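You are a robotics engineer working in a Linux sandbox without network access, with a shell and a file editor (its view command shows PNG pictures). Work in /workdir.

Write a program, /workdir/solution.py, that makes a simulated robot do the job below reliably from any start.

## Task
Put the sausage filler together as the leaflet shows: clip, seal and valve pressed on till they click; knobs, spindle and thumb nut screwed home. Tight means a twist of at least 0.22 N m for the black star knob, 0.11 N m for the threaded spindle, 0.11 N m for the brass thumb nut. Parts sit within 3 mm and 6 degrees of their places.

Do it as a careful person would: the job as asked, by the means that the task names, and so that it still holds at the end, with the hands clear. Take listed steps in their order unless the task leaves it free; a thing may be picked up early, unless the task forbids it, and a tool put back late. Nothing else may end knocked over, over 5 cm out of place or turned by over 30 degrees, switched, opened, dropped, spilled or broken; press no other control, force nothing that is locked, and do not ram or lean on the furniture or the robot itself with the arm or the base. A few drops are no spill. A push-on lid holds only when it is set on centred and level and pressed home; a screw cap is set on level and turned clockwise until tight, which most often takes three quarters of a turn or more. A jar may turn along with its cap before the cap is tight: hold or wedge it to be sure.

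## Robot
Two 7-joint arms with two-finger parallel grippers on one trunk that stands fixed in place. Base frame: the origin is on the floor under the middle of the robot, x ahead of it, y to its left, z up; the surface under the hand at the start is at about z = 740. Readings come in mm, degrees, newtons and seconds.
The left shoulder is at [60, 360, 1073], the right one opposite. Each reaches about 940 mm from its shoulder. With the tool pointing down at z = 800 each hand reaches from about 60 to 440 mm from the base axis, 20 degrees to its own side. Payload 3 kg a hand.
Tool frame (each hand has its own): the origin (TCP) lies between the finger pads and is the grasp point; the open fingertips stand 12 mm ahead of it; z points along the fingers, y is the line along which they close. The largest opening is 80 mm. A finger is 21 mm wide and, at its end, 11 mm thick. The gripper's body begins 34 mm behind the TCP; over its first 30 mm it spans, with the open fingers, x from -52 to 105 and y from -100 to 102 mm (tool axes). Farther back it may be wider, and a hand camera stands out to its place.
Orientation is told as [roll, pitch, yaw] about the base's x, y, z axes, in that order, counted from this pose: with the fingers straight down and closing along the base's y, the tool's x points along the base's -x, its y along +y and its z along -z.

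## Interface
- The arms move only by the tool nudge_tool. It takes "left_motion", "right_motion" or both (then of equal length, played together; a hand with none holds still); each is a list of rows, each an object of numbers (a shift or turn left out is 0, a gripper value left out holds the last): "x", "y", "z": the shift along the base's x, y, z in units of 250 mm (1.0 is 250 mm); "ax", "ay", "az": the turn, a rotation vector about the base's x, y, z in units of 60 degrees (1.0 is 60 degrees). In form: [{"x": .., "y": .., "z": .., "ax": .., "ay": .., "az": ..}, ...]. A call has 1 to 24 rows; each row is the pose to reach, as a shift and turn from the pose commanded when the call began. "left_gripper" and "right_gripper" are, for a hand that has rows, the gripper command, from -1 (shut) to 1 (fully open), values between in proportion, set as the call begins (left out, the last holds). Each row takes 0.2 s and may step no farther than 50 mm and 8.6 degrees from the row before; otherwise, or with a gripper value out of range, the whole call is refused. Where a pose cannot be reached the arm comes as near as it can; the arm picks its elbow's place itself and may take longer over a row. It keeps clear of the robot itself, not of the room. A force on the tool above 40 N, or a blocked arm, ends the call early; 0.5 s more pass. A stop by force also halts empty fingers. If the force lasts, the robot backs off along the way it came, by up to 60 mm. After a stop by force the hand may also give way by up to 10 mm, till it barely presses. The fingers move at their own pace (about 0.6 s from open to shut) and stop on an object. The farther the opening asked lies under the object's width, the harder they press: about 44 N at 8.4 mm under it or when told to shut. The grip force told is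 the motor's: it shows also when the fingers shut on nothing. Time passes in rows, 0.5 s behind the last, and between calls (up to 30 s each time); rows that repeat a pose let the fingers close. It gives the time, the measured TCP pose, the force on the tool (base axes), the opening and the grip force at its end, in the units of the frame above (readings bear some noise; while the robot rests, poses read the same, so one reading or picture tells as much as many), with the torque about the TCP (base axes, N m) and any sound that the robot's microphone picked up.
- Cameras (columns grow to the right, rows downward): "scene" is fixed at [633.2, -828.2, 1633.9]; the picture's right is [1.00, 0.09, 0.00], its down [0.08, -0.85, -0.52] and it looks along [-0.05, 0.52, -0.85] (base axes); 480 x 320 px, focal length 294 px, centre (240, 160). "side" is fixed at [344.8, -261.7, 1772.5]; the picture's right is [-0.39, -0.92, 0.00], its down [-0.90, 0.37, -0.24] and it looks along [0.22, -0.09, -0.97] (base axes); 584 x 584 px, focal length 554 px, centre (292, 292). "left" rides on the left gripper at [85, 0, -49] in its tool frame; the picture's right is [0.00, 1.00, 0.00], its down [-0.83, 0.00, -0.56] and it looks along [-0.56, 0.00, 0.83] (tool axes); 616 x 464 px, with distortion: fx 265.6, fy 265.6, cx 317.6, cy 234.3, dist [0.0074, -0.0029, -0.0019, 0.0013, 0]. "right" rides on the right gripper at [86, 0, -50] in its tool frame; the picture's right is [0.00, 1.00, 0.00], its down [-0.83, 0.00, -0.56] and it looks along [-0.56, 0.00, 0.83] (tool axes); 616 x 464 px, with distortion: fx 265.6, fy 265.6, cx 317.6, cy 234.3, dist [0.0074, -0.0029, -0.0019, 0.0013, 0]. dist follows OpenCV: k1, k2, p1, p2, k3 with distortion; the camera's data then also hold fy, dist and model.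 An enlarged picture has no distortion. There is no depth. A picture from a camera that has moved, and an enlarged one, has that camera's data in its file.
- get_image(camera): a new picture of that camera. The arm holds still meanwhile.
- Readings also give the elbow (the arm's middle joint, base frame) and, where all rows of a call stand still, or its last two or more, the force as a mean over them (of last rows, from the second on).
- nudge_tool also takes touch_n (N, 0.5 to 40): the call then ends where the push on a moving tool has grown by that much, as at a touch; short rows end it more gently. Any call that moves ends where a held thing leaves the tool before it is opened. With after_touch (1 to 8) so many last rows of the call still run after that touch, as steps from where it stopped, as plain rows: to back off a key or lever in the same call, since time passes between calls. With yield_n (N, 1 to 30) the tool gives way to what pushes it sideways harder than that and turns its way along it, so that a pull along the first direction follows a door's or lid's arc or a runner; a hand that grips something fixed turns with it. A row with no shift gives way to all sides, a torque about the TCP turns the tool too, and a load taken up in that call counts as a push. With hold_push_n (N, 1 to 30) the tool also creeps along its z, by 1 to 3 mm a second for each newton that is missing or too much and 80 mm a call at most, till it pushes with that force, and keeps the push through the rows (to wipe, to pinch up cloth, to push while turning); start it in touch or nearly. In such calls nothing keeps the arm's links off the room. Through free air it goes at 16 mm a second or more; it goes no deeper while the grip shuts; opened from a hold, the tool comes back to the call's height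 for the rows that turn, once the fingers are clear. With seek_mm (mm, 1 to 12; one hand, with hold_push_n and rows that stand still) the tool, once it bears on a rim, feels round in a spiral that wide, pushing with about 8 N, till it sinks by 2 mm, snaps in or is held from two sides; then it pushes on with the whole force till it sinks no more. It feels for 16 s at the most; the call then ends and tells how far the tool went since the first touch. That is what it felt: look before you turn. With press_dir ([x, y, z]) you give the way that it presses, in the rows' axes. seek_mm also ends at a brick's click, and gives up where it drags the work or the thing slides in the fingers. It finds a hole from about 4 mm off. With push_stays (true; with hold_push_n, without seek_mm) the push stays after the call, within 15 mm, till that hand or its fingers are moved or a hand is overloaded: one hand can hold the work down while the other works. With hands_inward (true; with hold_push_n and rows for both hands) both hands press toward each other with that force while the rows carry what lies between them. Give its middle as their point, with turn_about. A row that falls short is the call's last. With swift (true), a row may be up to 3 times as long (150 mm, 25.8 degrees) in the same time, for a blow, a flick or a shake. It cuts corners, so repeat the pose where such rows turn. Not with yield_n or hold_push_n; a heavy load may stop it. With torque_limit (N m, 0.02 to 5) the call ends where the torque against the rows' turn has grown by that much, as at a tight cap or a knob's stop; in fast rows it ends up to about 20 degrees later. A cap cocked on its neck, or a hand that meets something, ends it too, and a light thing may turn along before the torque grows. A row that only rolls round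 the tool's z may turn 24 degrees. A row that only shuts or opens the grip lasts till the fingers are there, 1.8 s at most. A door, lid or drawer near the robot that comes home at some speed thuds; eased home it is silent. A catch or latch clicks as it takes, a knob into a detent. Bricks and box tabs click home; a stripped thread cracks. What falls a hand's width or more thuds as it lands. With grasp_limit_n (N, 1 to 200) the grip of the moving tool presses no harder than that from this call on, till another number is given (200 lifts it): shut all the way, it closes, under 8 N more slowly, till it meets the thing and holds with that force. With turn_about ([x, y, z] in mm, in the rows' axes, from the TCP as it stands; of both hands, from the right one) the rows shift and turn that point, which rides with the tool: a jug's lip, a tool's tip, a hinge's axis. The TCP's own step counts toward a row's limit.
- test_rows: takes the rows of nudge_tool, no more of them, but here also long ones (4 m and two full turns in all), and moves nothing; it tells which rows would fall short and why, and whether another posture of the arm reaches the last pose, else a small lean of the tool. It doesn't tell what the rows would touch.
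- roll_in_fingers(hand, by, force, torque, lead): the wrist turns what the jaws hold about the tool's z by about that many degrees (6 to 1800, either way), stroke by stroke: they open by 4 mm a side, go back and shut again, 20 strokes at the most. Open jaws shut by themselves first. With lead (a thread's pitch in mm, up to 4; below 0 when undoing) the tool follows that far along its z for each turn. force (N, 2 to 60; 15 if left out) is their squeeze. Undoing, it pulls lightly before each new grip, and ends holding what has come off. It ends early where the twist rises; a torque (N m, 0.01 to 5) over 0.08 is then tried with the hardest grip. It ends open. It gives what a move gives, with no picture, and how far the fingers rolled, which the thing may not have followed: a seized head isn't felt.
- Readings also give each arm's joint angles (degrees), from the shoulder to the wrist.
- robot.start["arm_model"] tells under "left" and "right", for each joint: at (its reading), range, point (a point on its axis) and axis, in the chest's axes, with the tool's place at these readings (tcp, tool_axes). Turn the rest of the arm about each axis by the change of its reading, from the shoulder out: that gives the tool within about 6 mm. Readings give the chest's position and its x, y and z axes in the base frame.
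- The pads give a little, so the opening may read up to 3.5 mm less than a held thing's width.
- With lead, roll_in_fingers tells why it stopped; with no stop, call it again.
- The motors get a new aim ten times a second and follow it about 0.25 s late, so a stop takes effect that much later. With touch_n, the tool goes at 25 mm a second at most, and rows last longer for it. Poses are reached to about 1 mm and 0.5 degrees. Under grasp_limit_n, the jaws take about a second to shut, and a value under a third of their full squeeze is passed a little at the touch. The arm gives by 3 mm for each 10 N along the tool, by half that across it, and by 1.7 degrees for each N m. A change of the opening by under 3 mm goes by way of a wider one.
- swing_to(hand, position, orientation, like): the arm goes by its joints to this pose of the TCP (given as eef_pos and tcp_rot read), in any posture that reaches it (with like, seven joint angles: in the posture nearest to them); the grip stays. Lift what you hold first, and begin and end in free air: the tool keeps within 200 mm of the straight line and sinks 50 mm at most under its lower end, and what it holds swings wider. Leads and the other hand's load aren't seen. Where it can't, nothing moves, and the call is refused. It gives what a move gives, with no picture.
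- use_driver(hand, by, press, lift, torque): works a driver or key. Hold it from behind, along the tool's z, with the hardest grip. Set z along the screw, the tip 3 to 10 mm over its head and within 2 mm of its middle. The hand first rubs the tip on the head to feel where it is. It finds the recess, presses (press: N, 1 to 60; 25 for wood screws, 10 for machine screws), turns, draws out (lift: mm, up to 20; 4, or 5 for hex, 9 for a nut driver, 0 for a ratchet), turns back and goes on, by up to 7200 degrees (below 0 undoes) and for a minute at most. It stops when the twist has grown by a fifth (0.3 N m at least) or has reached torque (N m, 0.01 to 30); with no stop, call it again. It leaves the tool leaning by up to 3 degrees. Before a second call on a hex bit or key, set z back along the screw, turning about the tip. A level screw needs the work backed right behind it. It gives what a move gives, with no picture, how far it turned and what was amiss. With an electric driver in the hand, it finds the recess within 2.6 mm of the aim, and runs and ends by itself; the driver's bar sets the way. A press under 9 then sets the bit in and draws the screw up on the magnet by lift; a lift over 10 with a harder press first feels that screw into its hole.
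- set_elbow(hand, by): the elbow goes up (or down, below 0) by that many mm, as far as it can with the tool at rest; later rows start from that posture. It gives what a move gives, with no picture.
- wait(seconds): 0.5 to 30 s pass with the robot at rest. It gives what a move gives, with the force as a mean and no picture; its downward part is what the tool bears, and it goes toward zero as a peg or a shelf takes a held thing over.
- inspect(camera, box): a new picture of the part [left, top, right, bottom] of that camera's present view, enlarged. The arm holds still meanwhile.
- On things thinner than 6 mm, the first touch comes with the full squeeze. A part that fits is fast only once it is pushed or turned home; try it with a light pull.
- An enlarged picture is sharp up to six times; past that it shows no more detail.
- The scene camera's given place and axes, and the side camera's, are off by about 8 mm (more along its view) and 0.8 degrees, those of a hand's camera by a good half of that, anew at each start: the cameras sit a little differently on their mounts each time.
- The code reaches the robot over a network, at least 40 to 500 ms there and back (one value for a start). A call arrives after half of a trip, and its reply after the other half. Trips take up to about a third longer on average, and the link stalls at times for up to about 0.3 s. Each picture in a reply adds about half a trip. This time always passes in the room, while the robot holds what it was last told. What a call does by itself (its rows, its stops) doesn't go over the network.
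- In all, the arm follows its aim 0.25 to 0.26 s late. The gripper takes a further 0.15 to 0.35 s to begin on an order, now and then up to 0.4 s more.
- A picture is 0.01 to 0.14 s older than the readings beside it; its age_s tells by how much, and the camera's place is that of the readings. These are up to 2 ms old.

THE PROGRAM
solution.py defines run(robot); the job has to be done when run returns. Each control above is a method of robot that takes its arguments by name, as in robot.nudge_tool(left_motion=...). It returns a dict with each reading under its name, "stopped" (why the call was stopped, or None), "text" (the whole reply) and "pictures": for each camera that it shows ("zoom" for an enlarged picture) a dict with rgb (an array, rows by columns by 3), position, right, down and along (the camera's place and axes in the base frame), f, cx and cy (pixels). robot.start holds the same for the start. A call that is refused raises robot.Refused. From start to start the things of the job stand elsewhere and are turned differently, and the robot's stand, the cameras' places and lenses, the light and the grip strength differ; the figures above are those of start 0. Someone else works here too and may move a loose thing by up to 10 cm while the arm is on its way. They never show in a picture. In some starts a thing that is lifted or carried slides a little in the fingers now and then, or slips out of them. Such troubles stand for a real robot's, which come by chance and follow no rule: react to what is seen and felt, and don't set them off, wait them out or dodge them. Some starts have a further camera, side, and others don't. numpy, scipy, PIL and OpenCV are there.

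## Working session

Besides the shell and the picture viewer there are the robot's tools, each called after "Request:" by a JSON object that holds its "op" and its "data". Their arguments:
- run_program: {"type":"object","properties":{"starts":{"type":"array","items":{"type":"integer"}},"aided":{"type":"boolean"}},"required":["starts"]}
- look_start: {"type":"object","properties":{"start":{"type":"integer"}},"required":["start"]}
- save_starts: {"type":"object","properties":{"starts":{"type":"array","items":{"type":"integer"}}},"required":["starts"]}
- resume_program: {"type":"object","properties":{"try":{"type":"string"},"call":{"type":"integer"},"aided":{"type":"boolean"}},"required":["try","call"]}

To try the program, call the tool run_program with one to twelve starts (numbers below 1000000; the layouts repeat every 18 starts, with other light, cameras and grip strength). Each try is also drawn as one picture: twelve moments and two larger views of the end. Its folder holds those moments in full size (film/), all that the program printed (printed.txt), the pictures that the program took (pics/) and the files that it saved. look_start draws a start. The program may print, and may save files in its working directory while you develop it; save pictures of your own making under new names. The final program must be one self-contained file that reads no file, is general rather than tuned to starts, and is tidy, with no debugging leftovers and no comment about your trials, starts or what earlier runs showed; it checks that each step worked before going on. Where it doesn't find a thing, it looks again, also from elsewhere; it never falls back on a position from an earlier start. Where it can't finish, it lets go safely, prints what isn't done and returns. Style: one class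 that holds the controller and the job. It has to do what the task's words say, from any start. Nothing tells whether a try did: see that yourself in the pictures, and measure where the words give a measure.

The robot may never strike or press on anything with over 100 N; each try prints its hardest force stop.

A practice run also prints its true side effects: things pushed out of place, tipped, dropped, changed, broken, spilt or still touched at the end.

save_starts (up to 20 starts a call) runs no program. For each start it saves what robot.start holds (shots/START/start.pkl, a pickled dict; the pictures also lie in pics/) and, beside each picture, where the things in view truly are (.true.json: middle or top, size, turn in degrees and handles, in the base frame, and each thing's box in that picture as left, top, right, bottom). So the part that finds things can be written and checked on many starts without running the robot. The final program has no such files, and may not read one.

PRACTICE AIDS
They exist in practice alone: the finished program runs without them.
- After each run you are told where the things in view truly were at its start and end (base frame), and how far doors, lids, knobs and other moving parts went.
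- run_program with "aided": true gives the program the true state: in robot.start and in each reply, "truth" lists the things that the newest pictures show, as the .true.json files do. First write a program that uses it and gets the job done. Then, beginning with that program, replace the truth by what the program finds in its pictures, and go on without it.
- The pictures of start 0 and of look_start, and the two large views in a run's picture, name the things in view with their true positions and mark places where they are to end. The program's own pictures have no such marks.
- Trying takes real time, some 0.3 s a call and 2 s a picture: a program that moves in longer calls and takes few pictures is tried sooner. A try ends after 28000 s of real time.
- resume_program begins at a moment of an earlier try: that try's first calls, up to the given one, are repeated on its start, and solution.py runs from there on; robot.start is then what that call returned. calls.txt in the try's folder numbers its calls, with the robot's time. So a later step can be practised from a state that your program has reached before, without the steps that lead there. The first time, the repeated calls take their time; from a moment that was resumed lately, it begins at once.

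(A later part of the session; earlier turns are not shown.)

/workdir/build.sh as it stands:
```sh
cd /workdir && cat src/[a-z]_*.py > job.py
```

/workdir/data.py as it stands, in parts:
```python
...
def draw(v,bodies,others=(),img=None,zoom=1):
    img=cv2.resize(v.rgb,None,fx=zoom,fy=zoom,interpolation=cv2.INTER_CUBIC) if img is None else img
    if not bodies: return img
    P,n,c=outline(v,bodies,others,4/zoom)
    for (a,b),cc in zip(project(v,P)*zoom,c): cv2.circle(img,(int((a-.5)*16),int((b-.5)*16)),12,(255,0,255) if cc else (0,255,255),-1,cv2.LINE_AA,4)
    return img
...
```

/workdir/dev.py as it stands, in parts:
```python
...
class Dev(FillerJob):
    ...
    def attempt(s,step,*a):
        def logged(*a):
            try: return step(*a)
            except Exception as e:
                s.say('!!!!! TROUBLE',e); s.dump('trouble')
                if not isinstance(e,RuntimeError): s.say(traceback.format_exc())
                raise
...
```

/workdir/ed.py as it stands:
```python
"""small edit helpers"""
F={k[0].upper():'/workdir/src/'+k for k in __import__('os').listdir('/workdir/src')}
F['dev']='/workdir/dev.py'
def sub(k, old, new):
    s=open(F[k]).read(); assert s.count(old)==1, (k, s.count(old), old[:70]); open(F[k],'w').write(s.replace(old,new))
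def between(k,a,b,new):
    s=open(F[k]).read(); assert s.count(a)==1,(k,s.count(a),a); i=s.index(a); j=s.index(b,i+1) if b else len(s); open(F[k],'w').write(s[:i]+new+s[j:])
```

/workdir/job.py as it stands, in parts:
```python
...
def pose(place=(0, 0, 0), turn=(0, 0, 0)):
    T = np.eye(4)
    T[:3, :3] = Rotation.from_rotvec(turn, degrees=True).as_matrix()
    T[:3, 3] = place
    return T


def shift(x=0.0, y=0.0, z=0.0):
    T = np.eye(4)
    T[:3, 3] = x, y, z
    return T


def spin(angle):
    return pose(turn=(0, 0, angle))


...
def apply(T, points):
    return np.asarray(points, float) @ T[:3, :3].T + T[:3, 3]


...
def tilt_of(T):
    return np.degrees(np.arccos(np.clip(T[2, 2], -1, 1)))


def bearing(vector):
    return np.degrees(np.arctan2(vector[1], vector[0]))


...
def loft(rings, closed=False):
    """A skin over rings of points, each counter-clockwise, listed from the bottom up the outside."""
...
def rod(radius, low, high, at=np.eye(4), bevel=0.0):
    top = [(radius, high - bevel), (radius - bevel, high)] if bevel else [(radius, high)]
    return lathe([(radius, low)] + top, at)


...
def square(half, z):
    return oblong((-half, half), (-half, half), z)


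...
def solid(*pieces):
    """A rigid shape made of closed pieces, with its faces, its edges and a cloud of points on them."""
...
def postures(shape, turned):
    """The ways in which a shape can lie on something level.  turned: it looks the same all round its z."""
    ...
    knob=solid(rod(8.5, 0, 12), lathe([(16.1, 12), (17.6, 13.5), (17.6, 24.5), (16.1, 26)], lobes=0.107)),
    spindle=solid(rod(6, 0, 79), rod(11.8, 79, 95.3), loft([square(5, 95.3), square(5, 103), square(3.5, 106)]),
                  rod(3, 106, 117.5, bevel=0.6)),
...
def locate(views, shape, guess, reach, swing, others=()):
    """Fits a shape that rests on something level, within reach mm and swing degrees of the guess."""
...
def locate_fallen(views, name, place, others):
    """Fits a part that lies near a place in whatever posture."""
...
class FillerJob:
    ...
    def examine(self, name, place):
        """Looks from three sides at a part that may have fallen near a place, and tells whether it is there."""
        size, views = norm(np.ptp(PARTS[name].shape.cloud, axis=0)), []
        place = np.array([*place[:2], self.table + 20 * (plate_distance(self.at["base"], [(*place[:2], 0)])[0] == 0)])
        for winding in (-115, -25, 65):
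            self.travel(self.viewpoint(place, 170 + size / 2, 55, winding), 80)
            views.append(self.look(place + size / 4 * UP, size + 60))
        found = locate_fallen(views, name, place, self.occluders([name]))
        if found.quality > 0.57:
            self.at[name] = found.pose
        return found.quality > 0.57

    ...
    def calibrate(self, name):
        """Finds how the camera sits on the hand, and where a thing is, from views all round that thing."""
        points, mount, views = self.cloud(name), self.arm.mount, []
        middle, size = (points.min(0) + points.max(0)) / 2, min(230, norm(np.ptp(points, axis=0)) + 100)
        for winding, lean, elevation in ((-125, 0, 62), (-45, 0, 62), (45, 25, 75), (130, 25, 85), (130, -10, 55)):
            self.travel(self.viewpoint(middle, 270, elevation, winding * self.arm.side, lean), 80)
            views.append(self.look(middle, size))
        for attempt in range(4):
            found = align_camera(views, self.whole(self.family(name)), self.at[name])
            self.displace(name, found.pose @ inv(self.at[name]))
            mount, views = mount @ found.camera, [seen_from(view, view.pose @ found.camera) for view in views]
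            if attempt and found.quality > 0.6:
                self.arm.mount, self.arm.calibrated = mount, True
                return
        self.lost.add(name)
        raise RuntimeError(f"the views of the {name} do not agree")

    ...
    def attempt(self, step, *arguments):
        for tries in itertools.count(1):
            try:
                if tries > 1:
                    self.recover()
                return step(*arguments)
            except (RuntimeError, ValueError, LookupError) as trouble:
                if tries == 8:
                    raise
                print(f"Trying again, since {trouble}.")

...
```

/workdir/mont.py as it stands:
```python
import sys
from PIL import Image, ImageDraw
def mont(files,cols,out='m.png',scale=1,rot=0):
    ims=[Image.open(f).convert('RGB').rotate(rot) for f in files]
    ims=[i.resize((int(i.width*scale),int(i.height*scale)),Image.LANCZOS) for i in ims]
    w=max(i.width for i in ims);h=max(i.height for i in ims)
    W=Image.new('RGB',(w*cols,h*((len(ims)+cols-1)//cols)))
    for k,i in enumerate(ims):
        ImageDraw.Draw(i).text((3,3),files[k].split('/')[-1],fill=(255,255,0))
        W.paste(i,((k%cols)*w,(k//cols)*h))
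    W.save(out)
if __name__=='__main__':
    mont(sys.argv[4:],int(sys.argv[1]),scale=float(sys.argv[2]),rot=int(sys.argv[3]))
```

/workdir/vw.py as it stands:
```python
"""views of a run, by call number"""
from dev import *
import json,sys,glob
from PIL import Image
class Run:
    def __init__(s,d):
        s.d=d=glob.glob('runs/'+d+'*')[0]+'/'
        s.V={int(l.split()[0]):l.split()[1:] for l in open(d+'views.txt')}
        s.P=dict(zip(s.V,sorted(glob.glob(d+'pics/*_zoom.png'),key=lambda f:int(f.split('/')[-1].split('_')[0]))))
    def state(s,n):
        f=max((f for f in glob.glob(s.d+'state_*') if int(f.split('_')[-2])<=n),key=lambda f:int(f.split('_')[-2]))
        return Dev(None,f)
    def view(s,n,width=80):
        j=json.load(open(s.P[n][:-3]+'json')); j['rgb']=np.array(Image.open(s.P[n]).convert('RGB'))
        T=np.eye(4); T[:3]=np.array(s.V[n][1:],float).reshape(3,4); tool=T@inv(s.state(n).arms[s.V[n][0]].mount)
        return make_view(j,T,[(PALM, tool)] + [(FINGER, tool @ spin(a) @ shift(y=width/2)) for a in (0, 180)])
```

Request:
{"op": "run_program", "data": {"starts": [39,22,20,36], "aided": true}}

```text
start 39: the program ran to its end; ended at 2739 s after 1600 calls; force stops 0; side effects: none; picture: runs/036_start39/film.png
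truly, at the start (base frame, mm): green filler base middle [671.0, 47.0, 819.0], turned -104.0 degrees; filled steel barrel middle [516.0, -242.0, 790.0], turned 128.0 degrees; white nozzle middle [397.0, -234.0, 754.0], turned 90.0 degrees; white piston middle [422.0, 152.0, 760.0], turned -160.0 degrees; green bridge bar middle [449.0, -462.0, 747.0], turned 174.0 degrees; crank middle [673.0, -483.0, 762.0], turned 168.0 degrees; red nozzle clip middle [499.0, -353.0, 764.0], turned 170.0 degrees; orange seal ring middle [467.0, 37.0, 744.0], turned 48.0 degrees; blue air valve middle [592.0, -394.0, 781.0], turned -103.0 degrees; black star knob middle [477.0, -121.0, 753.0], turned 94.0 degrees; black star knob middle [628.0, -315.0, 753.0], turned -177.0 degrees; threaded spindle middle [643.0, -405.0, 803.0], turned -103.0 degrees; brass thumb nut middle [664.0, -238.0, 751.0], turned -7.0 degrees; spindle block middle [621.0, -400.0, 757.0], turned -103.0 degrees; black crown knob middle [548.0, 315.0, 753.0], turned -90.0 degrees; three-armed crown middle [453.0, 285.0, 749.0], turned -90.0 degrees
truly, at the end (base frame, mm): green filler base middle [671.0, 47.0, 819.0], turned -105.0 degrees; filled steel barrel middle [654.0, 51.0, 810.0], turned -103.0 degrees; white nozzle middle [574.0, 70.0, 781.0], turned -86.0 degrees; white piston middle [667.0, 48.0, 850.0], turned -166.0 degrees; green bridge bar middle [666.0, 48.0, 881.0], turned -105.0 degrees; crank middle [673.0, -483.0, 762.0], turned 168.0 degrees; red nozzle clip middle [602.0, 63.0, 792.0], turned -104.0 degrees; orange seal ring middle [667.0, 48.0, 841.0], turned 64.0 degrees; blue air valve middle [645.0, 42.0, 852.0], turned 150.0 degrees; black star knob middle [684.0, 121.0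, 901.0], turned -130.0 degrees; black star knob middle [647.0, -24.0, 901.0], turned 50.0 degrees; threaded spindle middle [498.0, -551.0, 750.0], turned -86.0 degrees; brass thumb nut middle [664.0, -238.0, 751.0], turned -7.0 degrees; steel skewer middle [428.0, 495.0, 823.0], turned -90.0 degrees; squash round middle [445.0, 650.0, 761.0], turned -90.0 degrees; blue dripping dish middle [40.0, -673.0, 754.0], turned -180.0 degrees
Trying again, since the clip is not where it was.
Trying again, since the spindle is not to be seen.
Trying again, since the spindle is not to be seen.
Trying again, since the spindle is not to be seen.
Trying again, since the spindle is not to be seen.
Trying again, since the spindle is not to be seen.
Trying again, since the spindle is not to be seen.
Trying again, since the spindle is not to be seen.
Giving up, since the spindle is not to be seen. Not done: spindle, crank, nut

start 22: the program ran to its end; ended at 3246 s after 1664 calls; force stops 0; side effects: none; picture: runs/036_start22/film.png
truly, at the start (base frame, mm): green filler base middle [655.0, -136.0, 819.0], turned -92.0 degrees; filled steel barrel middle [626.0, 86.0, 790.0], turned -161.0 degrees; white nozzle middle [480.0, -177.0, 754.0], turned 98.0 degrees; white piston middle [357.0, 84.0, 760.0], turned -1.0 degrees; green bridge bar middle [378.0, -417.0, 747.0], turned -114.0 degrees; crank middle [598.0, -563.0, 762.0], turned -27.0 degrees; red nozzle clip middle [719.0, -334.0, 764.0], turned 108.0 degrees; orange seal ring middle [460.0, 133.0, 744.0], turned 25.0 degrees; blue air valve middle [522.0, -314.0, 781.0], turned -108.0 degrees; black star knob middle [426.0, -73.0, 753.0], turned -1.0 degrees; black star knob middle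 [518.0, -53.0, 753.0], turned -99.0 degrees; threaded spindle middle [571.0, -331.0, 803.0], turned -108.0 degrees; brass thumb nut middle [405.0, -256.0, 751.0], turned -111.0 degrees; black crown knob middle [498.0, 315.0, 753.0], turned -90.0 degrees; three-armed crown middle [403.0, 285.0, 749.0], turned -90.0 degrees; spindle block middle [551.0, -324.0, 757.0], turned -108.0 degrees
truly, at the end (base frame, mm): green filler base middle [655.0, -135.0, 819.0], turned -91.0 degrees; filled steel barrel middle [638.0, -135.0, 810.0], turned -90.0 degrees; white nozzle middle [556.0, -136.0, 781.0], turned -76.0 degrees; white piston middle [651.0, -134.0, 850.0], turned -151.0 degrees; green bridge bar middle [649.0, -136.0, 881.0], turned -91.0 degrees; crank middle [598.0, -563.0, 762.0], turned -27.0 degrees; red nozzle clip middle [585.0, -135.0, 792.0], turned -90.0 degrees; orange seal ring middle [651.0, -134.0, 841.0], turned 26.0 degrees; blue air valve middle [631.0, -145.0, 852.0], turned 166.0 degrees; black star knob middle [651.0, -60.0, 901.0], turned 65.0 degrees; black star knob middle [648.0, -210.0, 901.0], turned 123.0 degrees; threaded spindle middle [450.0, -446.0, 750.0], turned 96.0 degrees; brass thumb nut middle [405.0, -256.0, 751.0], turned -111.0 degrees; carrot round middle [395.0, 724.0, 761.0], turned -53.0 degrees; carrot round middle [473.0, 730.0, 761.0], turned 21.0 degrees; squash round middle [473.0, 655.0, 761.0], turned 21.0 degrees
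Trying again, since not in sight where it was: block.
Trying again, since the knob 2 is not where it was.
Trying again, since the spindle is not to be seen.
Trying again, since the spindle is not to be seen.
Trying again, since the spindle is not to be seen.
Trying again, since the spindle is not to be seen.
Trying again, since the spindle is not to be seen.
Trying again, since the spindle is not to be seen.
Trying again, since the spindle is not to be seen.
Giving up, since the spindle is not to be seen. Not done: spindle, crank, nut

start 20: the program ran to its end; ended at 2490 s after 1217 calls; force stops 0; side effects: none; picture: runs/036_start20/film.png
truly, at the start (base frame, mm): green filler base middle [768.0, -214.0, 819.0], turned 6.0 degrees; filled steel barrel middle [547.0, 134.0, 790.0], turned 124.0 degrees; white nozzle middle [509.0, -75.0, 754.0], turned 60.0 degrees; white piston middle [788.0, 48.0, 760.0], turned 144.0 degrees; green bridge bar middle [615.0, -445.0, 747.0], turned -104.0 degrees; crank middle [512.0, -293.0, 762.0], turned -104.0 degrees; red nozzle clip middle [600.0, -208.0, 764.0], turned -31.0 degrees; orange seal ring middle [618.0, -38.0, 744.0], turned -31.0 degrees; blue air valve middle [816.0, -390.0, 781.0], turned -100.0 degrees; black star knob middle [641.0, -592.0, 753.0], turned 145.0 degrees; black star knob middle [709.0, -394.0, 753.0], turned 158.0 degrees; threaded spindle middle [867.0, -399.0, 803.0], turned -100.0 degrees; brass thumb nut middle [810.0, -496.0, 751.0], turned -141.0 degrees; three-armed crown middle [553.0, 285.0, 749.0], turned -90.0 degrees
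truly, at the end (base frame, mm): green filler base middle [759.0, -214.0, 819.0], turned -26.0 degrees; filled steel barrel middle [752.0, -229.0, 810.0], turned -25.0 degrees; white nozzle middle [717.0, -303.0, 781.0], turned 141.0 degrees; white piston middle [757.0, -217.0, 850.0], turned -83.0 degrees; green bridge bar middle [757.0, -218.0, 881.0], turned 154.0 degrees; crank middle [786.0, -231.0, 988.0], turned -24.0 degrees; red nozzle clip middle [729.0, -277.0, 792.0], turned -26.0 degrees; orange seal ring middle [757.0, -217.0, 841.0], turned -41.0 degrees; blue air valve middle [759.0, -240.0, 852.0], turned 6.0 degrees; black star knob middle [689.0, -186.0, 901.0], turned -110.0 degrees; black star knob middle [824.0, -251.0, 901.0], turned 130.0 degrees; threaded spindle middle [757.0, -218.0, 929.0], turned 66.0 degrees; brass thumb nut middle [757.0, -218.0, 989.0], turned -79.0 degrees; blue dripping dish middle [140.0, -673.0, 754.0], turned -180.0 degrees; rotisserie middle [-10.0, -838.0, 807.0], turned -180.0 degrees
The filler is put together.

start 36: the program ran to its end; ended at 1663 s after 896 calls; force stops 0; side effects: fl valve on the floor; picture: runs/036_start36/film.png
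truly, at the start (base frame, mm): green filler base middle [733.0, -249.0, 819.0], turned 123.0 degrees; filled steel barrel middle [674.0, 2.0, 790.0], turned 55.0 degrees; white nozzle middle [459.0, -122.0, 754.0], turned 86.0 degrees; white piston middle [543.0, -32.0, 760.0], turned 107.0 degrees; green bridge bar middle [566.0, -485.0, 747.0], turned -94.0 degrees; crank middle [565.0, -129.0, 762.0], turned 148.0 degrees; red nozzle clip middle [651.0, -690.0, 764.0], turned 53.0 degrees; orange seal ring middle [527.0, -238.0, 744.0], turned -3.0 degrees; blue air valve middle [699.0, -477.0, 781.0], turned -73.0 degrees; black star knob middle [479.0, -369.0, 753.0], turned 171.0 degrees; black star knob middle [476.0, -437.0, 753.0], turned 156.0 degrees; threaded spindle middle [749.0, -461.0, 803.0], turned -73.0 degrees; brass thumb nut middle [636.0, -548.0, 751.0], turned -14.0 degrees; three-armed crown middle [503.0, 185.0, 749.0], turned -90.0 degrees; black crown knob middle [598.0, 215.0, 753.0], turned -90.0 degrees; steel skewer middle [478.0, 305.0, 823.0], turned -90.0 degrees
truly, at the end (base frame, mm): green filler base middle [692.0, -341.0, 819.0], turned -167.0 degrees; filled steel barrel middle [687.0, -321.0, 810.0], turned -167.0 degrees; white nozzle middle [669.0, -241.0, 781.0], turned -23.0 degrees; white piston middle [690.0, -335.0, 850.0], turned 133.0 degrees; green bridge bar middle [566.0, -485.0, 747.0], turned -94.0 degrees; crank middle [565.0, -129.0, 762.0], turned 148.0 degrees; red nozzle clip middle [676.0, -270.0, 792.0], turned 13.0 degrees; orange seal ring middle [690.0, -335.0, 841.0], turned 1.0 degrees; blue air valve middle [276.0, -604.0, 6.0], turned -32.0 degrees; black star knob middle [479.0, -369.0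, 753.0], turned 171.0 degrees; black star knob middle [476.0, -437.0, 753.0], turned 156.0 degrees; threaded spindle middle [749.0, -461.0, 803.0], turned -73.0 degrees; brass thumb nut middle [636.0, -548.0, 751.0], turned -14.0 degrees; blue dripping dish middle [90.0, -773.0, 754.0], turned -180.0 degrees; carrot round middle [495.0, 625.0, 761.0], turned -53.0 degrees
Trying again, since the barrel is not where it was.
Trying again, since the piston slipped out of the fingers.
Trying again, since the seal slipped out of the fingers.
Trying again, since the seal needs another grip.
Trying again, since the seal needs another grip.
Trying again, since the valve slipped out of the fingers.
Trying again, since the valve is not to be seen.
Trying again, since there is no way to take the valve.
Trying again, since there is no way to take the valve.
Trying again, since there is no way to take the valve.
Trying again, since there is no way to take the valve.
Trying again, since there is no way to take the valve.
Giving up, since there is no way to take the valve. Not done: valve, bridge, knob 1, knob 2, spindle, crank, nut
```

```bash
cd /workdir; cat > lg.sh <<'EOF'
# lg.sh RUN FROM TO
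awk "/===== $2/{p=1} /===== $3/{p=0} p" runs/$1*/log.txt | grep -vE "filler base|side base|posts base|roll_in|torque_limit" | grep -v "TOUCH" | sed -E 's/^\[([0-9]+) [0-9]+s\]/\1/; s/\[ +/[/g; s/ +/ /g; s/slid .*//; s/(\.[0-9]) ?\]/\1]/g' | cut -c1-${4:-150}
EOF
sh lg.sh 036_start39 "lay piston" "seal"; sh lg.sh 036_start39 "lay valve" "spindle"
```

```text
(no output)
```

```bash
cd /workdir && for d in runs/036*; do echo $d; grep -E "=====|TROUBLE|cannot|take over|taken|RECOV" $d/log.txt | sed -E 's/^\[([0-9]+) [0-9]+s\]/\1/; s/real [0-9]+s//; s/=====//; s/!!!!! TROUBLE/!!/; s/ +/ /g; s/take over (.*) \[[^]]*\] lean ([0-9]+) .*/over \2/; s/taken.*/taken/' | tr '\n' ';' | cut -c1-1100; echo; done
```

```text
runs/036_start20
39 barrel ;136 nozzle ;177 clip ;212 lay piston 127;244 over 69;258 taken;301 piston ;325 over 90;345 taken;378 seal ;413 lay valve 90;448 valve ;504 over 44;518 taken;549 lay bridge 180;588 over 90;603 taken;644 bridge ;662 over 90;674 taken;712 lay knob 1 180;751 over 87;766 taken;812 knob 1 ;831 over 90;846 taken;920 knob 2 ;1013 spindle ;1094 crank ;1135 nut ;

runs/036_start22
40 barrel ;89 nozzle ;128 clip ;133 !! not in sight where it was: block;140 clip ;173 piston ;225 seal ;266 valve ;303 lay bridge 180;337 over 90;353 taken;474 bridge ;492 over 89;506 taken;555 knob 1 ;638 knob 2 ;643 !! the knob 2 is not where it was;666 knob 2 ;750 lay spindle 86;875 !!!!! IN RECOVERY the spindle is not to be seen;875 !! the spindle is not to be seen;982 !!!!! IN RECOVERY the spindle is not to be seen;1108 !!!!! IN RECOVERY the spindle is not to be seen;1222 !!!!! IN RECOVERY the spindle is not to be seen;1331 !!!!! IN RECOVERY the spindle is not to be seen;1441 !!!!! IN RECOVERY the spindle is not to be seen;1550 !!!!! IN RECOVERY the spindle is not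 to be seen;1661 !!!!! IN RECOVERY the spindle is not to be seen;

runs/036_start36
39 barrel ;63 !! the barrel is not where it was;82 barrel ;130 nozzle ;180 clip ;219 lay piston 127;250 over 61;265 taken;308 piston ;327 !! the piston slipped out of the fingers;348 piston ;364 over 90;382 taken;415 seal ;430 !! the seal slipped out of the fingers;437 seal ;442 !! the seal needs another grip;443 seal ;449 !! the seal needs another grip;450 seal ;489 lay valve 90;528 valve ;550 !! the valve slipped out of the fingers;758 !!!!! IN RECOVERY the valve is not to be seen;889 valve ;889 !! there is no way to take the valve;890 valve ;890 !! there is no way to take the valve;891 valve ;891 !! there is no way to take the valve;892 valve ;892 !! there is no way to take the valve;893 valve ;893 !! there is no way to take the valve;894 valve ;894 !! there is no way to take the valve;

runs/036_start39
39 barrel ;91 nozzle ;131 clip ;137 !! the clip is not where it was;156 clip ;223 piston ;272 seal ;310 valve ;343 lay bridge 180;343 cannot lay;362 bridge ;408 knob 1 ;486 knob 2 ;565 lay spindle 86;711 !!!!! IN RECOVERY the spindle is not to be seen;711 !! the spindle is not to be seen;829 !!!!! IN RECOVERY the spindle is not to be seen;959 !!!!! IN RECOVERY the spindle is not to be seen;1088 !!!!! IN RECOVERY the spindle is not to be seen;1217 !!!!! IN RECOVERY the spindle is not to be seen;1347 !!!!! IN RECOVERY the spindle is not to be seen;1477 !!!!! IN RECOVERY the spindle is not to be seen;1597 !!!!! IN RECOVERY the spindle is not to be seen;
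```

```bash
cd /workdir && sed -i 's#^awk .*#awk -v a="===== $2" -v b="===== $3" '"'"'index($0,b)\&\&p\&\&!index($0,a){exit} index($0,a){p=1} p'"'"' runs/$1*/log.txt | grep -vE "filler base|side base|posts base|roll_in|torque_limit|TOUCH" | sed -E '"'"'s/^\\[([0-9]+) [0-9]+s\\]/\\1/; s/\\[ +/[/g; s/ +/ /g; s/slid .*//'"'"' | cut -c1-${4:-150}#' lg.sh; sh lg.sh 036_start39 "lay spindle" "zzz" | head -16; sh lg.sh 036_start36 "seal" "zzz" | head -36
```

```text
565 ===== lay spindle 86
565 pick spindle right w22.7 twist -109 lean 35
570 #76 measure spindle [642.6 -403.1 744. ] q0.87 err [-0.4 1.9 -0.3] yaw 0.2 tilt 0.0/0 
576 #77 load1 spindle [643.3 -404.9 785.9] q0.73 err [-0. 0.6 -0.4] yaw 0.7 tilt 1.5/1 
583 SEARCH spindle
601 #78 examine spindle [443. -551. 748.8] q0.17 err [2.2 0.1 12. ] yaw 41.1 tilt 77.0/86 [442.5 -561.2] False
613 #79 examine spindle [443. -551. 748.8] q0.16 err [2.2 0.1 12. ] yaw 41.1 tilt 77.0/86 [510.5 -556.2] False
625 #80 examine spindle [443. -551. 748.8] q0.01 err [2.2 0.1 12. ] yaw 41.1 tilt 77.0/86 [832.5 -895. ] False
648 #81 examine spindle [443. -551. 748.8] q0.14 err [2.2 0.1 12. ] yaw 41.1 tilt 77.0/86 [512.5 -555.9] False
657 #82 examine spindle [443. -551. 748.8] q0.16 err [2.2 0.1 12. ] yaw 41.1 tilt 77.0/86 [999.4 -434.9] False
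668 #83 examine spindle [443. -551. 748.8] q0.01 err [2.2 0.1 12. ] yaw 41.1 tilt 77.0/86 [1042.5 -632.5] False
676 [690.6 -162.3 1077.8] w 79.6 F [-0.7 0.4 -0.9] {'right_gripper': 1.0} right hand out of reach, approached as far as the arm can: row 4 (row 4: joi
677 [687.9 -158.3 1077.1] w 79.6 F [0.2 -0.7 0.5] {} right hand out of reach, approached as far as the arm can: row 1 (row 1: joint 1 at its end (1 is
679 [682.8 -147.9 1078.3] w 79.6 F [-0.3 0.7 -0.5] {'right_gripper': 1.0} right hand out of reach, approached as far as the arm can: row 1 (row 1: joi
680 [681. -143.7 1078.2] w 79.6 F [-0.4 -0.3 0.2] {} right hand out of reach, approached as far as the arm can: row 1 (row 1: joint 1 at its end (1 is
692 #84 examine spindle [443. -551. 748.8] q0.17 err [2.2 0.1 12. ] yaw 41.1 tilt 77.0/86 [504.7 -551.8] False
415 ===== seal real 532s
416 pick seal right w72.6 twist -104 lean 0
420 #51 measure seal [527.4 -238.2 740. ] q0.91 err [0.4 -0.2 0.5] yaw 0.0 tilt 0.0/0 
429 #52 load1 seal [526.5 -237.4 772.4] q0.85 err [0.4 -0.3 -1.1] yaw 0.0 tilt 1.8/0 
430 [527. -238.8 937.8] w 28.7 F [0.5 0.6 0. ] {} heard: thud | stopped in row 8 (right hand): the held thing left the tool
430 !!!!! TROUBLE the seal slipped out of the fingers
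431 SEARCH seal
437 ===== seal real 552s
438 pick seal right w72.6 twist -95 lean 0
442 #53 measure seal [585.3 -171.8 740. ] q0.57 err [3.3 -3.8 -7.5] yaw 0.0 tilt 0.0/169 
442 !!!!! TROUBLE the seal needs another grip
443 ===== seal real 558s
444 pick seal right w72.6 twist -125 lean 0
449 #54 measure seal [581.4 -174.2 740. ] q0.65 err [-0.6 -6.2 -7.5] yaw 0.0 tilt 0.0/169 
449 !!!!! TROUBLE the seal needs another grip
450 ===== seal real 565s
451 pick seal right w72.6 twist 40 lean 0
456 #55 measure seal [581.4 -167. 740. ] q0.63 err [-0.6 1. -7.5] yaw 0.0 tilt 0.0/169 
464 #56 load1 seal [580.8 -166.3 771.9] q0.42 err [-0.2 2.6 -7.6] yaw 0.0 tilt 1.1/168 
477 #59 load2 seal [690.1 -335. 867.2] q0.48 err [-3. -0. -8.3] yaw 0.0 tilt 1.0/169 
480 push True [0.4 -0.3 20.7]
489 ===== lay valve 90
489 pick valve right w10.5 twist 3 lean 26
494 #60 measure valve [699.6 -475.8 766. ] q1.00 err [0.6 1.2 0. ] yaw 0.0 tilt 0.0/0 
503 #61 load1 valve [699.3 -475.3 807.8] q0.99 err [0.3 0.5 -0.2] yaw 0.0 tilt 0.5/1 
510 SEARCH valve
528 #62 examine valve [493.5 -262.2 746.4] q0.41 err [-0.8 -0.4 0.5] yaw 0.0 tilt 89.8/90 [502.7 -249.3 756.6] True
528 ===== valve real 644s
531 test_rows [248.9 -699.4 1133.8] w 80.0 F [-0.5 -0.5 0.1] {} right hand would fall short: row 3, 4 (row 3: joint 2, 5 at its end (1 is at the shoul
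532 test_rows [248.9 -699.4 1133.8] w 80.0 F [-0.5 -0.5 0.1] {} right hand would fall short: row 3, 4 (row 3: joint 5 at its end (1 is at the shoulder
534 test_rows [248.8 699.9 1132.7] w 79.8 F [0.3 -1.1 0. ] {} left hand would fall short: row 6, 7 (row 6: joint 6 at its end (1 is at the shoulder); 
536 pick valve left w11 twist -20 lean 6
538 [473.2 -203.3 1133.2] w 31.5 F [0.7 -0.5 0. ] {'left_gripper': -0.22499999999999998} left hand out of reach, approached as far as the arm can: row
540 [473.8 -211.4 1098.8] w 31.5 F [-0.3 -0.5 0.2] {} left hand out of reach, approached as far as the arm can: row 3 (row 3: the arm would meet the o
541 #63 measure valve [492.6 -262.8 746.4] q0.82 err [-1.6 -1. 0.5] yaw 0.0 tilt 89.8/90 
549 #64 load1 valve [494.4 -261.2 778.8] q0.68 err [1.1 1.6 0.6] yaw 0.0 tilt 90.5/90 
```

```bash
cd /workdir && sh lg.sh 036_start36 "valve real 644" "zzz" 220 | sed -n 5,16p; grep -E "^\[54[0-9] " runs/036_start36/log.txt | grep -E "TOUCH|slid" | cut -c1-200; python - <<'EOF'
from vw import *
from mont import mont
r=Run('036_start39'); q=Run('036_start36')
ns=[n for n in r.V if 583<n<614]; print(ns)
import glob
mont([r.P[n] for n in (ns[0],ns[-3],ns[-2],ns[-1])]+glob.glob(q.d+'o063*')+glob.glob(q.d+'o064*'),3,scale=0.7,rot=180)
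EOF
```

```text
536 pick valve left w11 twist -20 lean 6
538 [473.2 -203.3 1133.2] w 31.5 F [0.7 -0.5 0. ] {'left_gripper': -0.22499999999999998} left hand out of reach, approached as far as the arm can: row 3 (row 3: the arm would meet the other arm; short by 35.0 mm and 6.0 
540 [473.8 -211.4 1098.8] w 31.5 F [-0.3 -0.5 0.2] {} left hand out of reach, approached as far as the arm can: row 3 (row 3: the arm would meet the other arm; short by 6.0 mm and 0.0 degrees)
541 #63 measure valve [492.6 -262.8 746.4] q0.82 err [-1.6 -1. 0.5] yaw 0.0 tilt 89.8/90 
549 #64 load1 valve [494.4 -261.2 778.8] q0.68 err [1.1 1.6 0.6] yaw 0.0 tilt 90.5/90 
550 [496.1 -255.6 1028.8] w 0.1 F [-0.8 0.1 0.7] {} heard: thud, thud | stopped in row 13 (left hand): the held thing left the tool
550 !!!!! TROUBLE the valve slipped out of the fingers
551 [497.1 -256.4 1044.6] w 0.1 F [0.2 -0.5 0.1] {'touch_n': 15} left hand out of reach, approached as far as the arm can: row 4 (row 4: the arm would meet the other arm; short by 5.0 mm and 0.0 degrees)
552 [497.1 -256.3 1044.3] w 0.1 F [-0.5 -0.1 -0.8] {} left hand out of reach, approached as far as the arm can: row 1 (row 1: the arm would meet the other arm; short by 18.0 mm and 0.0 degrees)
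554 SEARCH valve
575 #65 examine valve [493.4 -260.8 1020.4] q0.29 err [225.3 356. 1014.3] yaw 0.0 tilt 90.3/90 [402.5 70. ] False
588 #66 examine valve [493.4 -260.8 1020.4] q0.25 err [225.3 356. 1014.3] yaw 0.0 tilt 90.3/90 [847.5 -276.2] False
[549 1003s]   #64 load1 valve [ 494.4 -261.2  778.8] q0.68 err [1.1 1.6 0.6] yaw 0.0 tilt 90.5/90 slid [2.6 0.2 0. ] [-0.  -0.5  0.1]
[586, 588, 590, 593, 597, 601, 605, 609, 613]
```

View /workdir/m.png

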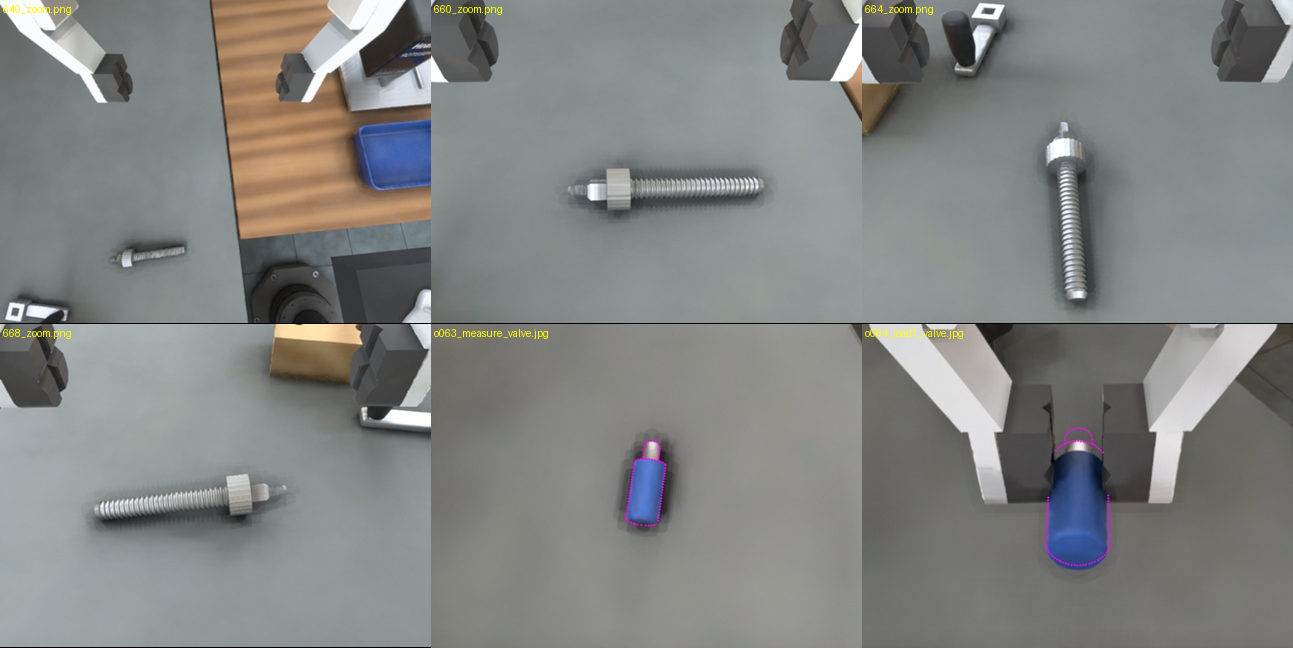

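```bash
cd /workdir && grep -E "^\[48[0-9] " runs/036_start36/log.txt | grep -c snap; cat > t17.py <<'EOF'
from vw import *
r=Run('036_start39'); vs=[r.view(n) for n in (605,609,613)]
spec=PARTS['spindle']; place=(510.5,-556.2,740)
for rest in postures(spec.shape,True):
    l=locate(vs,spec.shape,shift(*place)@rest,24,180 if 5<tilt_of(rest)<175 else 45)
    print(tilt_of(rest),l.quality,apply(l.pose,(0,0,58.7)),bearing(l.pose[:3,2]))
f=locate_fallen(vs,'spindle',place,[]); print(f.quality,f.score,apply(f.pose,(0,0,58.7)),tilt_of(f.pose))
cv2.imwrite('m.png',np.hstack([cv2.resize(draw(v,[(spec.shape,f.pose)],[]),(616,464)) for v in vs[:2]])[...,::-1])
EOF
python t17.py
```

```text
1
85.81842725116044 0.4950198751482417 [ 499.1 -550.5  750.4] 0.14002914080226878
180.0 0.16942302847064755 [ 507.9 -546.6  798.8] -88.39724268380591
0.0 0.1613437294109563 [ 526.  -547.2  798.7] -160.75169634509126
0.48879673469089524 210.65735294117647 [ 499.2 -550.6  750.3] 85.90986104308662
```

```bash
cd /workdir && cat > t17.py <<'EOF'
from vw import *
import re
def sp(r): return solid(rod(r, 0, 79), rod(11.8, 79, 95.3), loft([square(5, 95.3), square(5, 103), square(3.5, 106)]), rod(3, 106, 117.5, bevel=0.6))
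for d,ns,place in (('036_start39',(605,609,613),(510.5,-556.2,740)),('036_start22',None,(450,-446,740))):
    r=Run(d)
    if ns is None:
        L=[l for l in open(r.d+'log.txt') if 'examine spindle' in l and abs(float(l.split('[')[-1].split()[0])-450)<25 and abs(float(l.split('[')[-1].split()[1].strip(']'))+446)<25]
        n=int(L[0][1:].split()[0]); ns=[k for k in r.V if k<=n][-3:]
    vs=[r.view(n) for n in ns]
    f=locate_fallen(vs,'spindle',place,[]); print(f.quality,f.score,apply(f.pose,(0,0,58.7)))
    for rad in (6,5.7,5.4,5.1,4.8):
        print(rad,[round(float(locate([v],sp(rad),f.pose,4,3).quality),2) for v in vs])
r=Run('036_start39'); v=r.view(570); 
print([round(float(locate([v],sp(rad),shift(642.6,-403.1,744)@spin(-103),4,0).quality),2) for rad in (6,5.7,5.4,5.1,4.8)])
EOF
python t17.py
```

```text
0.48879673469089524 210.65735294117647 [ 499.2 -550.6  750.3]
6 [0.53, 0.45, 0.49]
5.7 [0.53, 0.54, 0.47]
5.4 [0.66, 0.5, 0.56]
5.1 [0.68, 0.55, 0.64]
4.8 [0.79, 0.55, 0.55]
0.41763266763266765 149.93235294117645 [ 449.9 -445.2  750.4]
6 [0.56, 0.55, 0.47]
5.7 [0.6, 0.66, 0.39]
5.4 [0.66, 0.57, 0.45]
5.1 [0.65, 0.65, 0.5]
4.8 [0.61, 0.52, 0.57]
[0.69, 0.72, 0.72, 0.71, 0.64]
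```

```bash
cd /workdir && python - <<'EOF'
from ed import *
sub('B','spindle=solid(rod(6, 0, 79)','spindle=solid(rod(5.3, 0, 79)')
sub('G','''        if found.quality > 0.57:
            self.at[name] = found.pose
        return found.quality > 0.57''','''        if there := found.quality + min(found.score, 250) / 1000 > 0.6:
            self.at[name] = found.pose
        return there''')
sub('G','if attempt and found.quality > 0.6:','if attempt and found.quality > 0.48:')
sub('I','if tries == 8:','if tries == 10:')
EOF
sh build.sh; sed -i "s/s.todo=dict(.*/s.todo=dict([('nut',180),('spindle',86),('crank',156 if k else 90),('clip',180)])/" sol_flip.py; cp sol_flip.py solution.py
```

```text
(no output)
```

Request:
{"op": "run_program", "data": {"starts": [39,22,20], "aided": true}}

```text
start 39: the program ran to its end; ended at 2313 s after 1227 calls; force stops 1, the hardest at 40 N; side effects: none; picture: runs/037_start39/film.png
truly, at the start (base frame, mm): green filler base middle [671.0, 47.0, 819.0], turned -104.0 degrees; filled steel barrel middle [516.0, -242.0, 790.0], turned 128.0 degrees; white nozzle middle [397.0, -234.0, 754.0], turned 90.0 degrees; white piston middle [422.0, 152.0, 760.0], turned -160.0 degrees; green bridge bar middle [449.0, -462.0, 747.0], turned 174.0 degrees; crank middle [673.0, -483.0, 762.0], turned 168.0 degrees; red nozzle clip middle [499.0, -353.0, 764.0], turned 170.0 degrees; orange seal ring middle [467.0, 37.0, 744.0], turned 48.0 degrees; blue air valve middle [592.0, -394.0, 781.0], turned -103.0 degrees; black star knob middle [477.0, -121.0, 753.0], turned 94.0 degrees; black star knob middle [628.0, -315.0, 753.0], turned -177.0 degrees; threaded spindle middle [643.0, -405.0, 803.0],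 turned -103.0 degrees; brass thumb nut middle [664.0, -238.0, 751.0], turned -7.0 degrees; spindle block middle [621.0, -400.0, 757.0], turned -103.0 degrees; black crown knob middle [548.0, 315.0, 753.0], turned -90.0 degrees; three-armed crown middle [453.0, 285.0, 749.0], turned -90.0 degrees
truly, at the end (base frame, mm): green filler base middle [671.0, 47.0, 819.0], turned -104.0 degrees; filled steel barrel middle [654.0, 51.0, 810.0], turned -103.0 degrees; white nozzle middle [574.0, 70.0, 781.0], turned -90.0 degrees; white piston middle [667.0, 48.0, 850.0], turned -165.0 degrees; green bridge bar middle [666.0, 47.0, 881.0], turned -104.0 degrees; crank middle [638.0, 31.0, 988.0], turned -150.0 degrees; red nozzle clip middle [603.0, 63.0, 792.0], turned -103.0 degrees; orange seal ring middle [667.0, 48.0, 841.0], turned 64.0 degrees; blue air valve middle [645.0, 42.0, 852.0], turned 135.0 degrees; black star knob middle [684.0, 121.0, 901.0], turned 171.0 degrees; black star knob middle [647.0, -25.0, 901.0], turned -69.0 degrees; threaded spindle middle [666.0, 47.0, 929.0], turned -60.0 degrees; brass thumb nut middle [666.0, 47.0, 989.0], turned -138.0 degrees; steel skewer middle [428.0, 495.0, 823.0], turned -90.0 degrees; squash round middle [445.0, 650.0, 761.0], turned -90.0 degrees; blue dripping dish middle [40.0, -673.0, 754.0], turned -180.0 degrees
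Trying again, since the arm falls short.
Trying again, since the arm falls short.
Trying again, since there is no way to take the piston.
Trying again, since the knob 1 is not where it was.
Trying again, since the hand met something.
Trying again, since the spindle slipped out of the fingers.
The filler is put together.

start 22: the program ran to its end; ended at 11273 s after 6000 calls; force stops 0; side effects: none; picture: runs/037_start22/film.png
truly, at the start (base frame, mm): green filler base middle [655.0, -136.0, 819.0], turned -92.0 degrees; filled steel barrel middle [626.0, 86.0, 790.0], turned -161.0 degrees; white nozzle middle [480.0, -177.0, 754.0], turned 98.0 degrees; white piston middle [357.0, 84.0, 760.0], turned -1.0 degrees; green bridge bar middle [378.0, -417.0, 747.0], turned -114.0 degrees; crank middle [598.0, -563.0, 762.0], turned -27.0 degrees; red nozzle clip middle [719.0, -334.0, 764.0], turned 108.0 degrees; orange seal ring middle [460.0, 133.0, 744.0], turned 25.0 degrees; blue air valve middle [522.0, -314.0, 781.0], turned -108.0 degrees; black star knob middle [426.0, -73.0, 753.0], turned -1.0 degrees; black star knob middle [518.0, -53.0, 753.0], turned -99.0 degrees; threaded spindle middle [571.0, -331.0, 803.0], turned -108.0 degrees; brass thumb nut middle [405.0, -256.0, 751.0], turned -111.0 degrees; black crown knob middle [498.0, 315.0, 753.0], turned -90.0 degrees; three-armed crown middle [403.0, 285.0, 749.0], turned -90.0 degrees; spindle block middle [551.0, -324.0, 757.0], turned -108.0 degrees
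truly, at the end (base frame, mm): green filler base middle [655.0, -136.0, 819.0], turned -92.0 degrees; filled steel barrel middle [638.0, -135.0, 810.0], turned -92.0 degrees; white nozzle middle [556.0, -133.0, 781.0], turned -7.0 degrees; white piston middle [357.0, 84.0, 760.0], turned -1.0 degrees; green bridge bar middle [378.0, -417.0, 747.0], turned -114.0 degrees; crank middle [598.0, -563.0, 762.0], turned -27.0 degrees; red nozzle clip middle [550.0, 49.0, 764.0], turned 21.0 degrees; orange seal ring middle [460.0, 133.0, 744.0], turned 25.0 degrees; blue air valve middle [522.0, -314.0, 781.0], turned -108.0 degrees; black star knob middle [426.0, -73.0, 753.0], turned -1.0 degrees; black star knob middle [518.0, -53.0, 753.0], turned -99.0 degrees; threaded spindle middle [571.0, -331.0, 803.0], turned -108.0 degrees; brass thumb nut middle [405.0, -256.0, 751.0], turned -111.0 degrees; carrot round middle [395.0, 724.0, 761.0], turned -53.0 degrees; carrot round middle [473.0, 730.0, 761.0], turned 21.0 degrees; squash round middle [473.0, 655.0, 761.0], turned 21.0 degrees
Trying again, since not in sight where it was: piston.
Trying again, since the base does not get to a place with enough room.
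Trying again, since the base does not get to a place with enough room.
Trying again, since the base does not get to a place with enough room.
Trying again, since the base does not get to a place with enough room.
Trying again, since the base does not get to a place with enough room.
Trying again, since the clip slipped out of the fingers.
Trying again, since the base does not get to a place with enough room.
Trying again, since the clip did not stay where it was set down.
Giving up, since the clip did not stay where it was set down. Not done: clip, piston, seal, valve, bridge, knob 1, knob 2, spindle, crank, nut

start 20: the program ran to its end; ended at 1985 s after 964 calls; force stops 0; side effects: none; picture: runs/037_start20/film.png
truly, at the start (base frame, mm): green filler base middle [768.0, -214.0, 819.0], turned 6.0 degrees; filled steel barrel middle [547.0, 134.0, 790.0], turned 124.0 degrees; white nozzle middle [509.0, -75.0, 754.0], turned 60.0 degrees; white piston middle [788.0, 48.0, 760.0], turned 144.0 degrees; green bridge bar middle [615.0, -445.0, 747.0], turned -104.0 degrees; crank middle [512.0, -293.0, 762.0], turned -104.0 degrees; red nozzle clip middle [600.0, -208.0, 764.0], turned -31.0 degrees; orange seal ring middle [618.0, -38.0, 744.0], turned -31.0 degrees; blue air valve middle [816.0, -390.0, 781.0], turned -100.0 degrees; black star knob middle [641.0, -592.0, 753.0], turned 145.0 degrees; black star knob middle [709.0, -394.0, 753.0], turned 158.0 degrees; threaded spindle middle [867.0, -399.0, 803.0], turned -100.0 degrees; brass thumb nut middle [810.0, -496.0, 751.0], turned -141.0 degrees; three-armed crown middle [553.0, 285.0, 749.0], turned -90.0 degrees
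truly, at the end (base frame, mm): green filler base middle [758.0, -213.0, 819.0], turned -26.0 degrees; filled steel barrel middle [749.0, -230.0, 810.0], turned -27.0 degrees; white nozzle middle [712.0, -304.0, 781.0], turned -13.0 degrees; white piston middle [755.0, -219.0, 850.0], turned -87.0 degrees; green bridge bar middle [756.0, -218.0, 881.0], turned -26.0 degrees; crank middle [585.0, -526.0, 784.0], turned 0.0 degrees; red nozzle clip middle [725.0, -278.0, 792.0], turned -27.0 degrees; orange seal ring middle [755.0, -219.0, 841.0], turned -27.0 degrees; blue air valve middle [756.0, -242.0, 852.0], turned -132.0 degrees; black star knob middle [688.0, -185.0, 901.0], turned -112.0 degrees; black star knob middle [823.0, -251.0, 901.0], turned -113.0 degrees; threaded spindle middle [756.0, -218.0, 929.0], turned -174.0 degrees; brass thumb nut middle [810.0, -496.0, 751.0], turned -141.0 degrees; blue dripping dish middle [140.0, -673.0, 754.0], turned -180.0 degrees; rotisserie middle [-10.0, -838.0, 807.0], turned -180.0 degrees
Trying again, since the piston has slid too far in the fingers.
Trying again, since there is no way to take the crank.
Trying again, since there is no way to take the crank.
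Trying again, since there is no way to take the crank.
Trying again, since there is no way to take the crank.
Trying again, since there is no way to take the crank.
Trying again, since there is no way to take the crank.
Trying again, since there is no way to take the crank.
Trying again, since there is no way to take the crank.
Trying again, since there is no way to take the crank.
Giving up, since there is no way to take the crank. Not done: crank, nut
```

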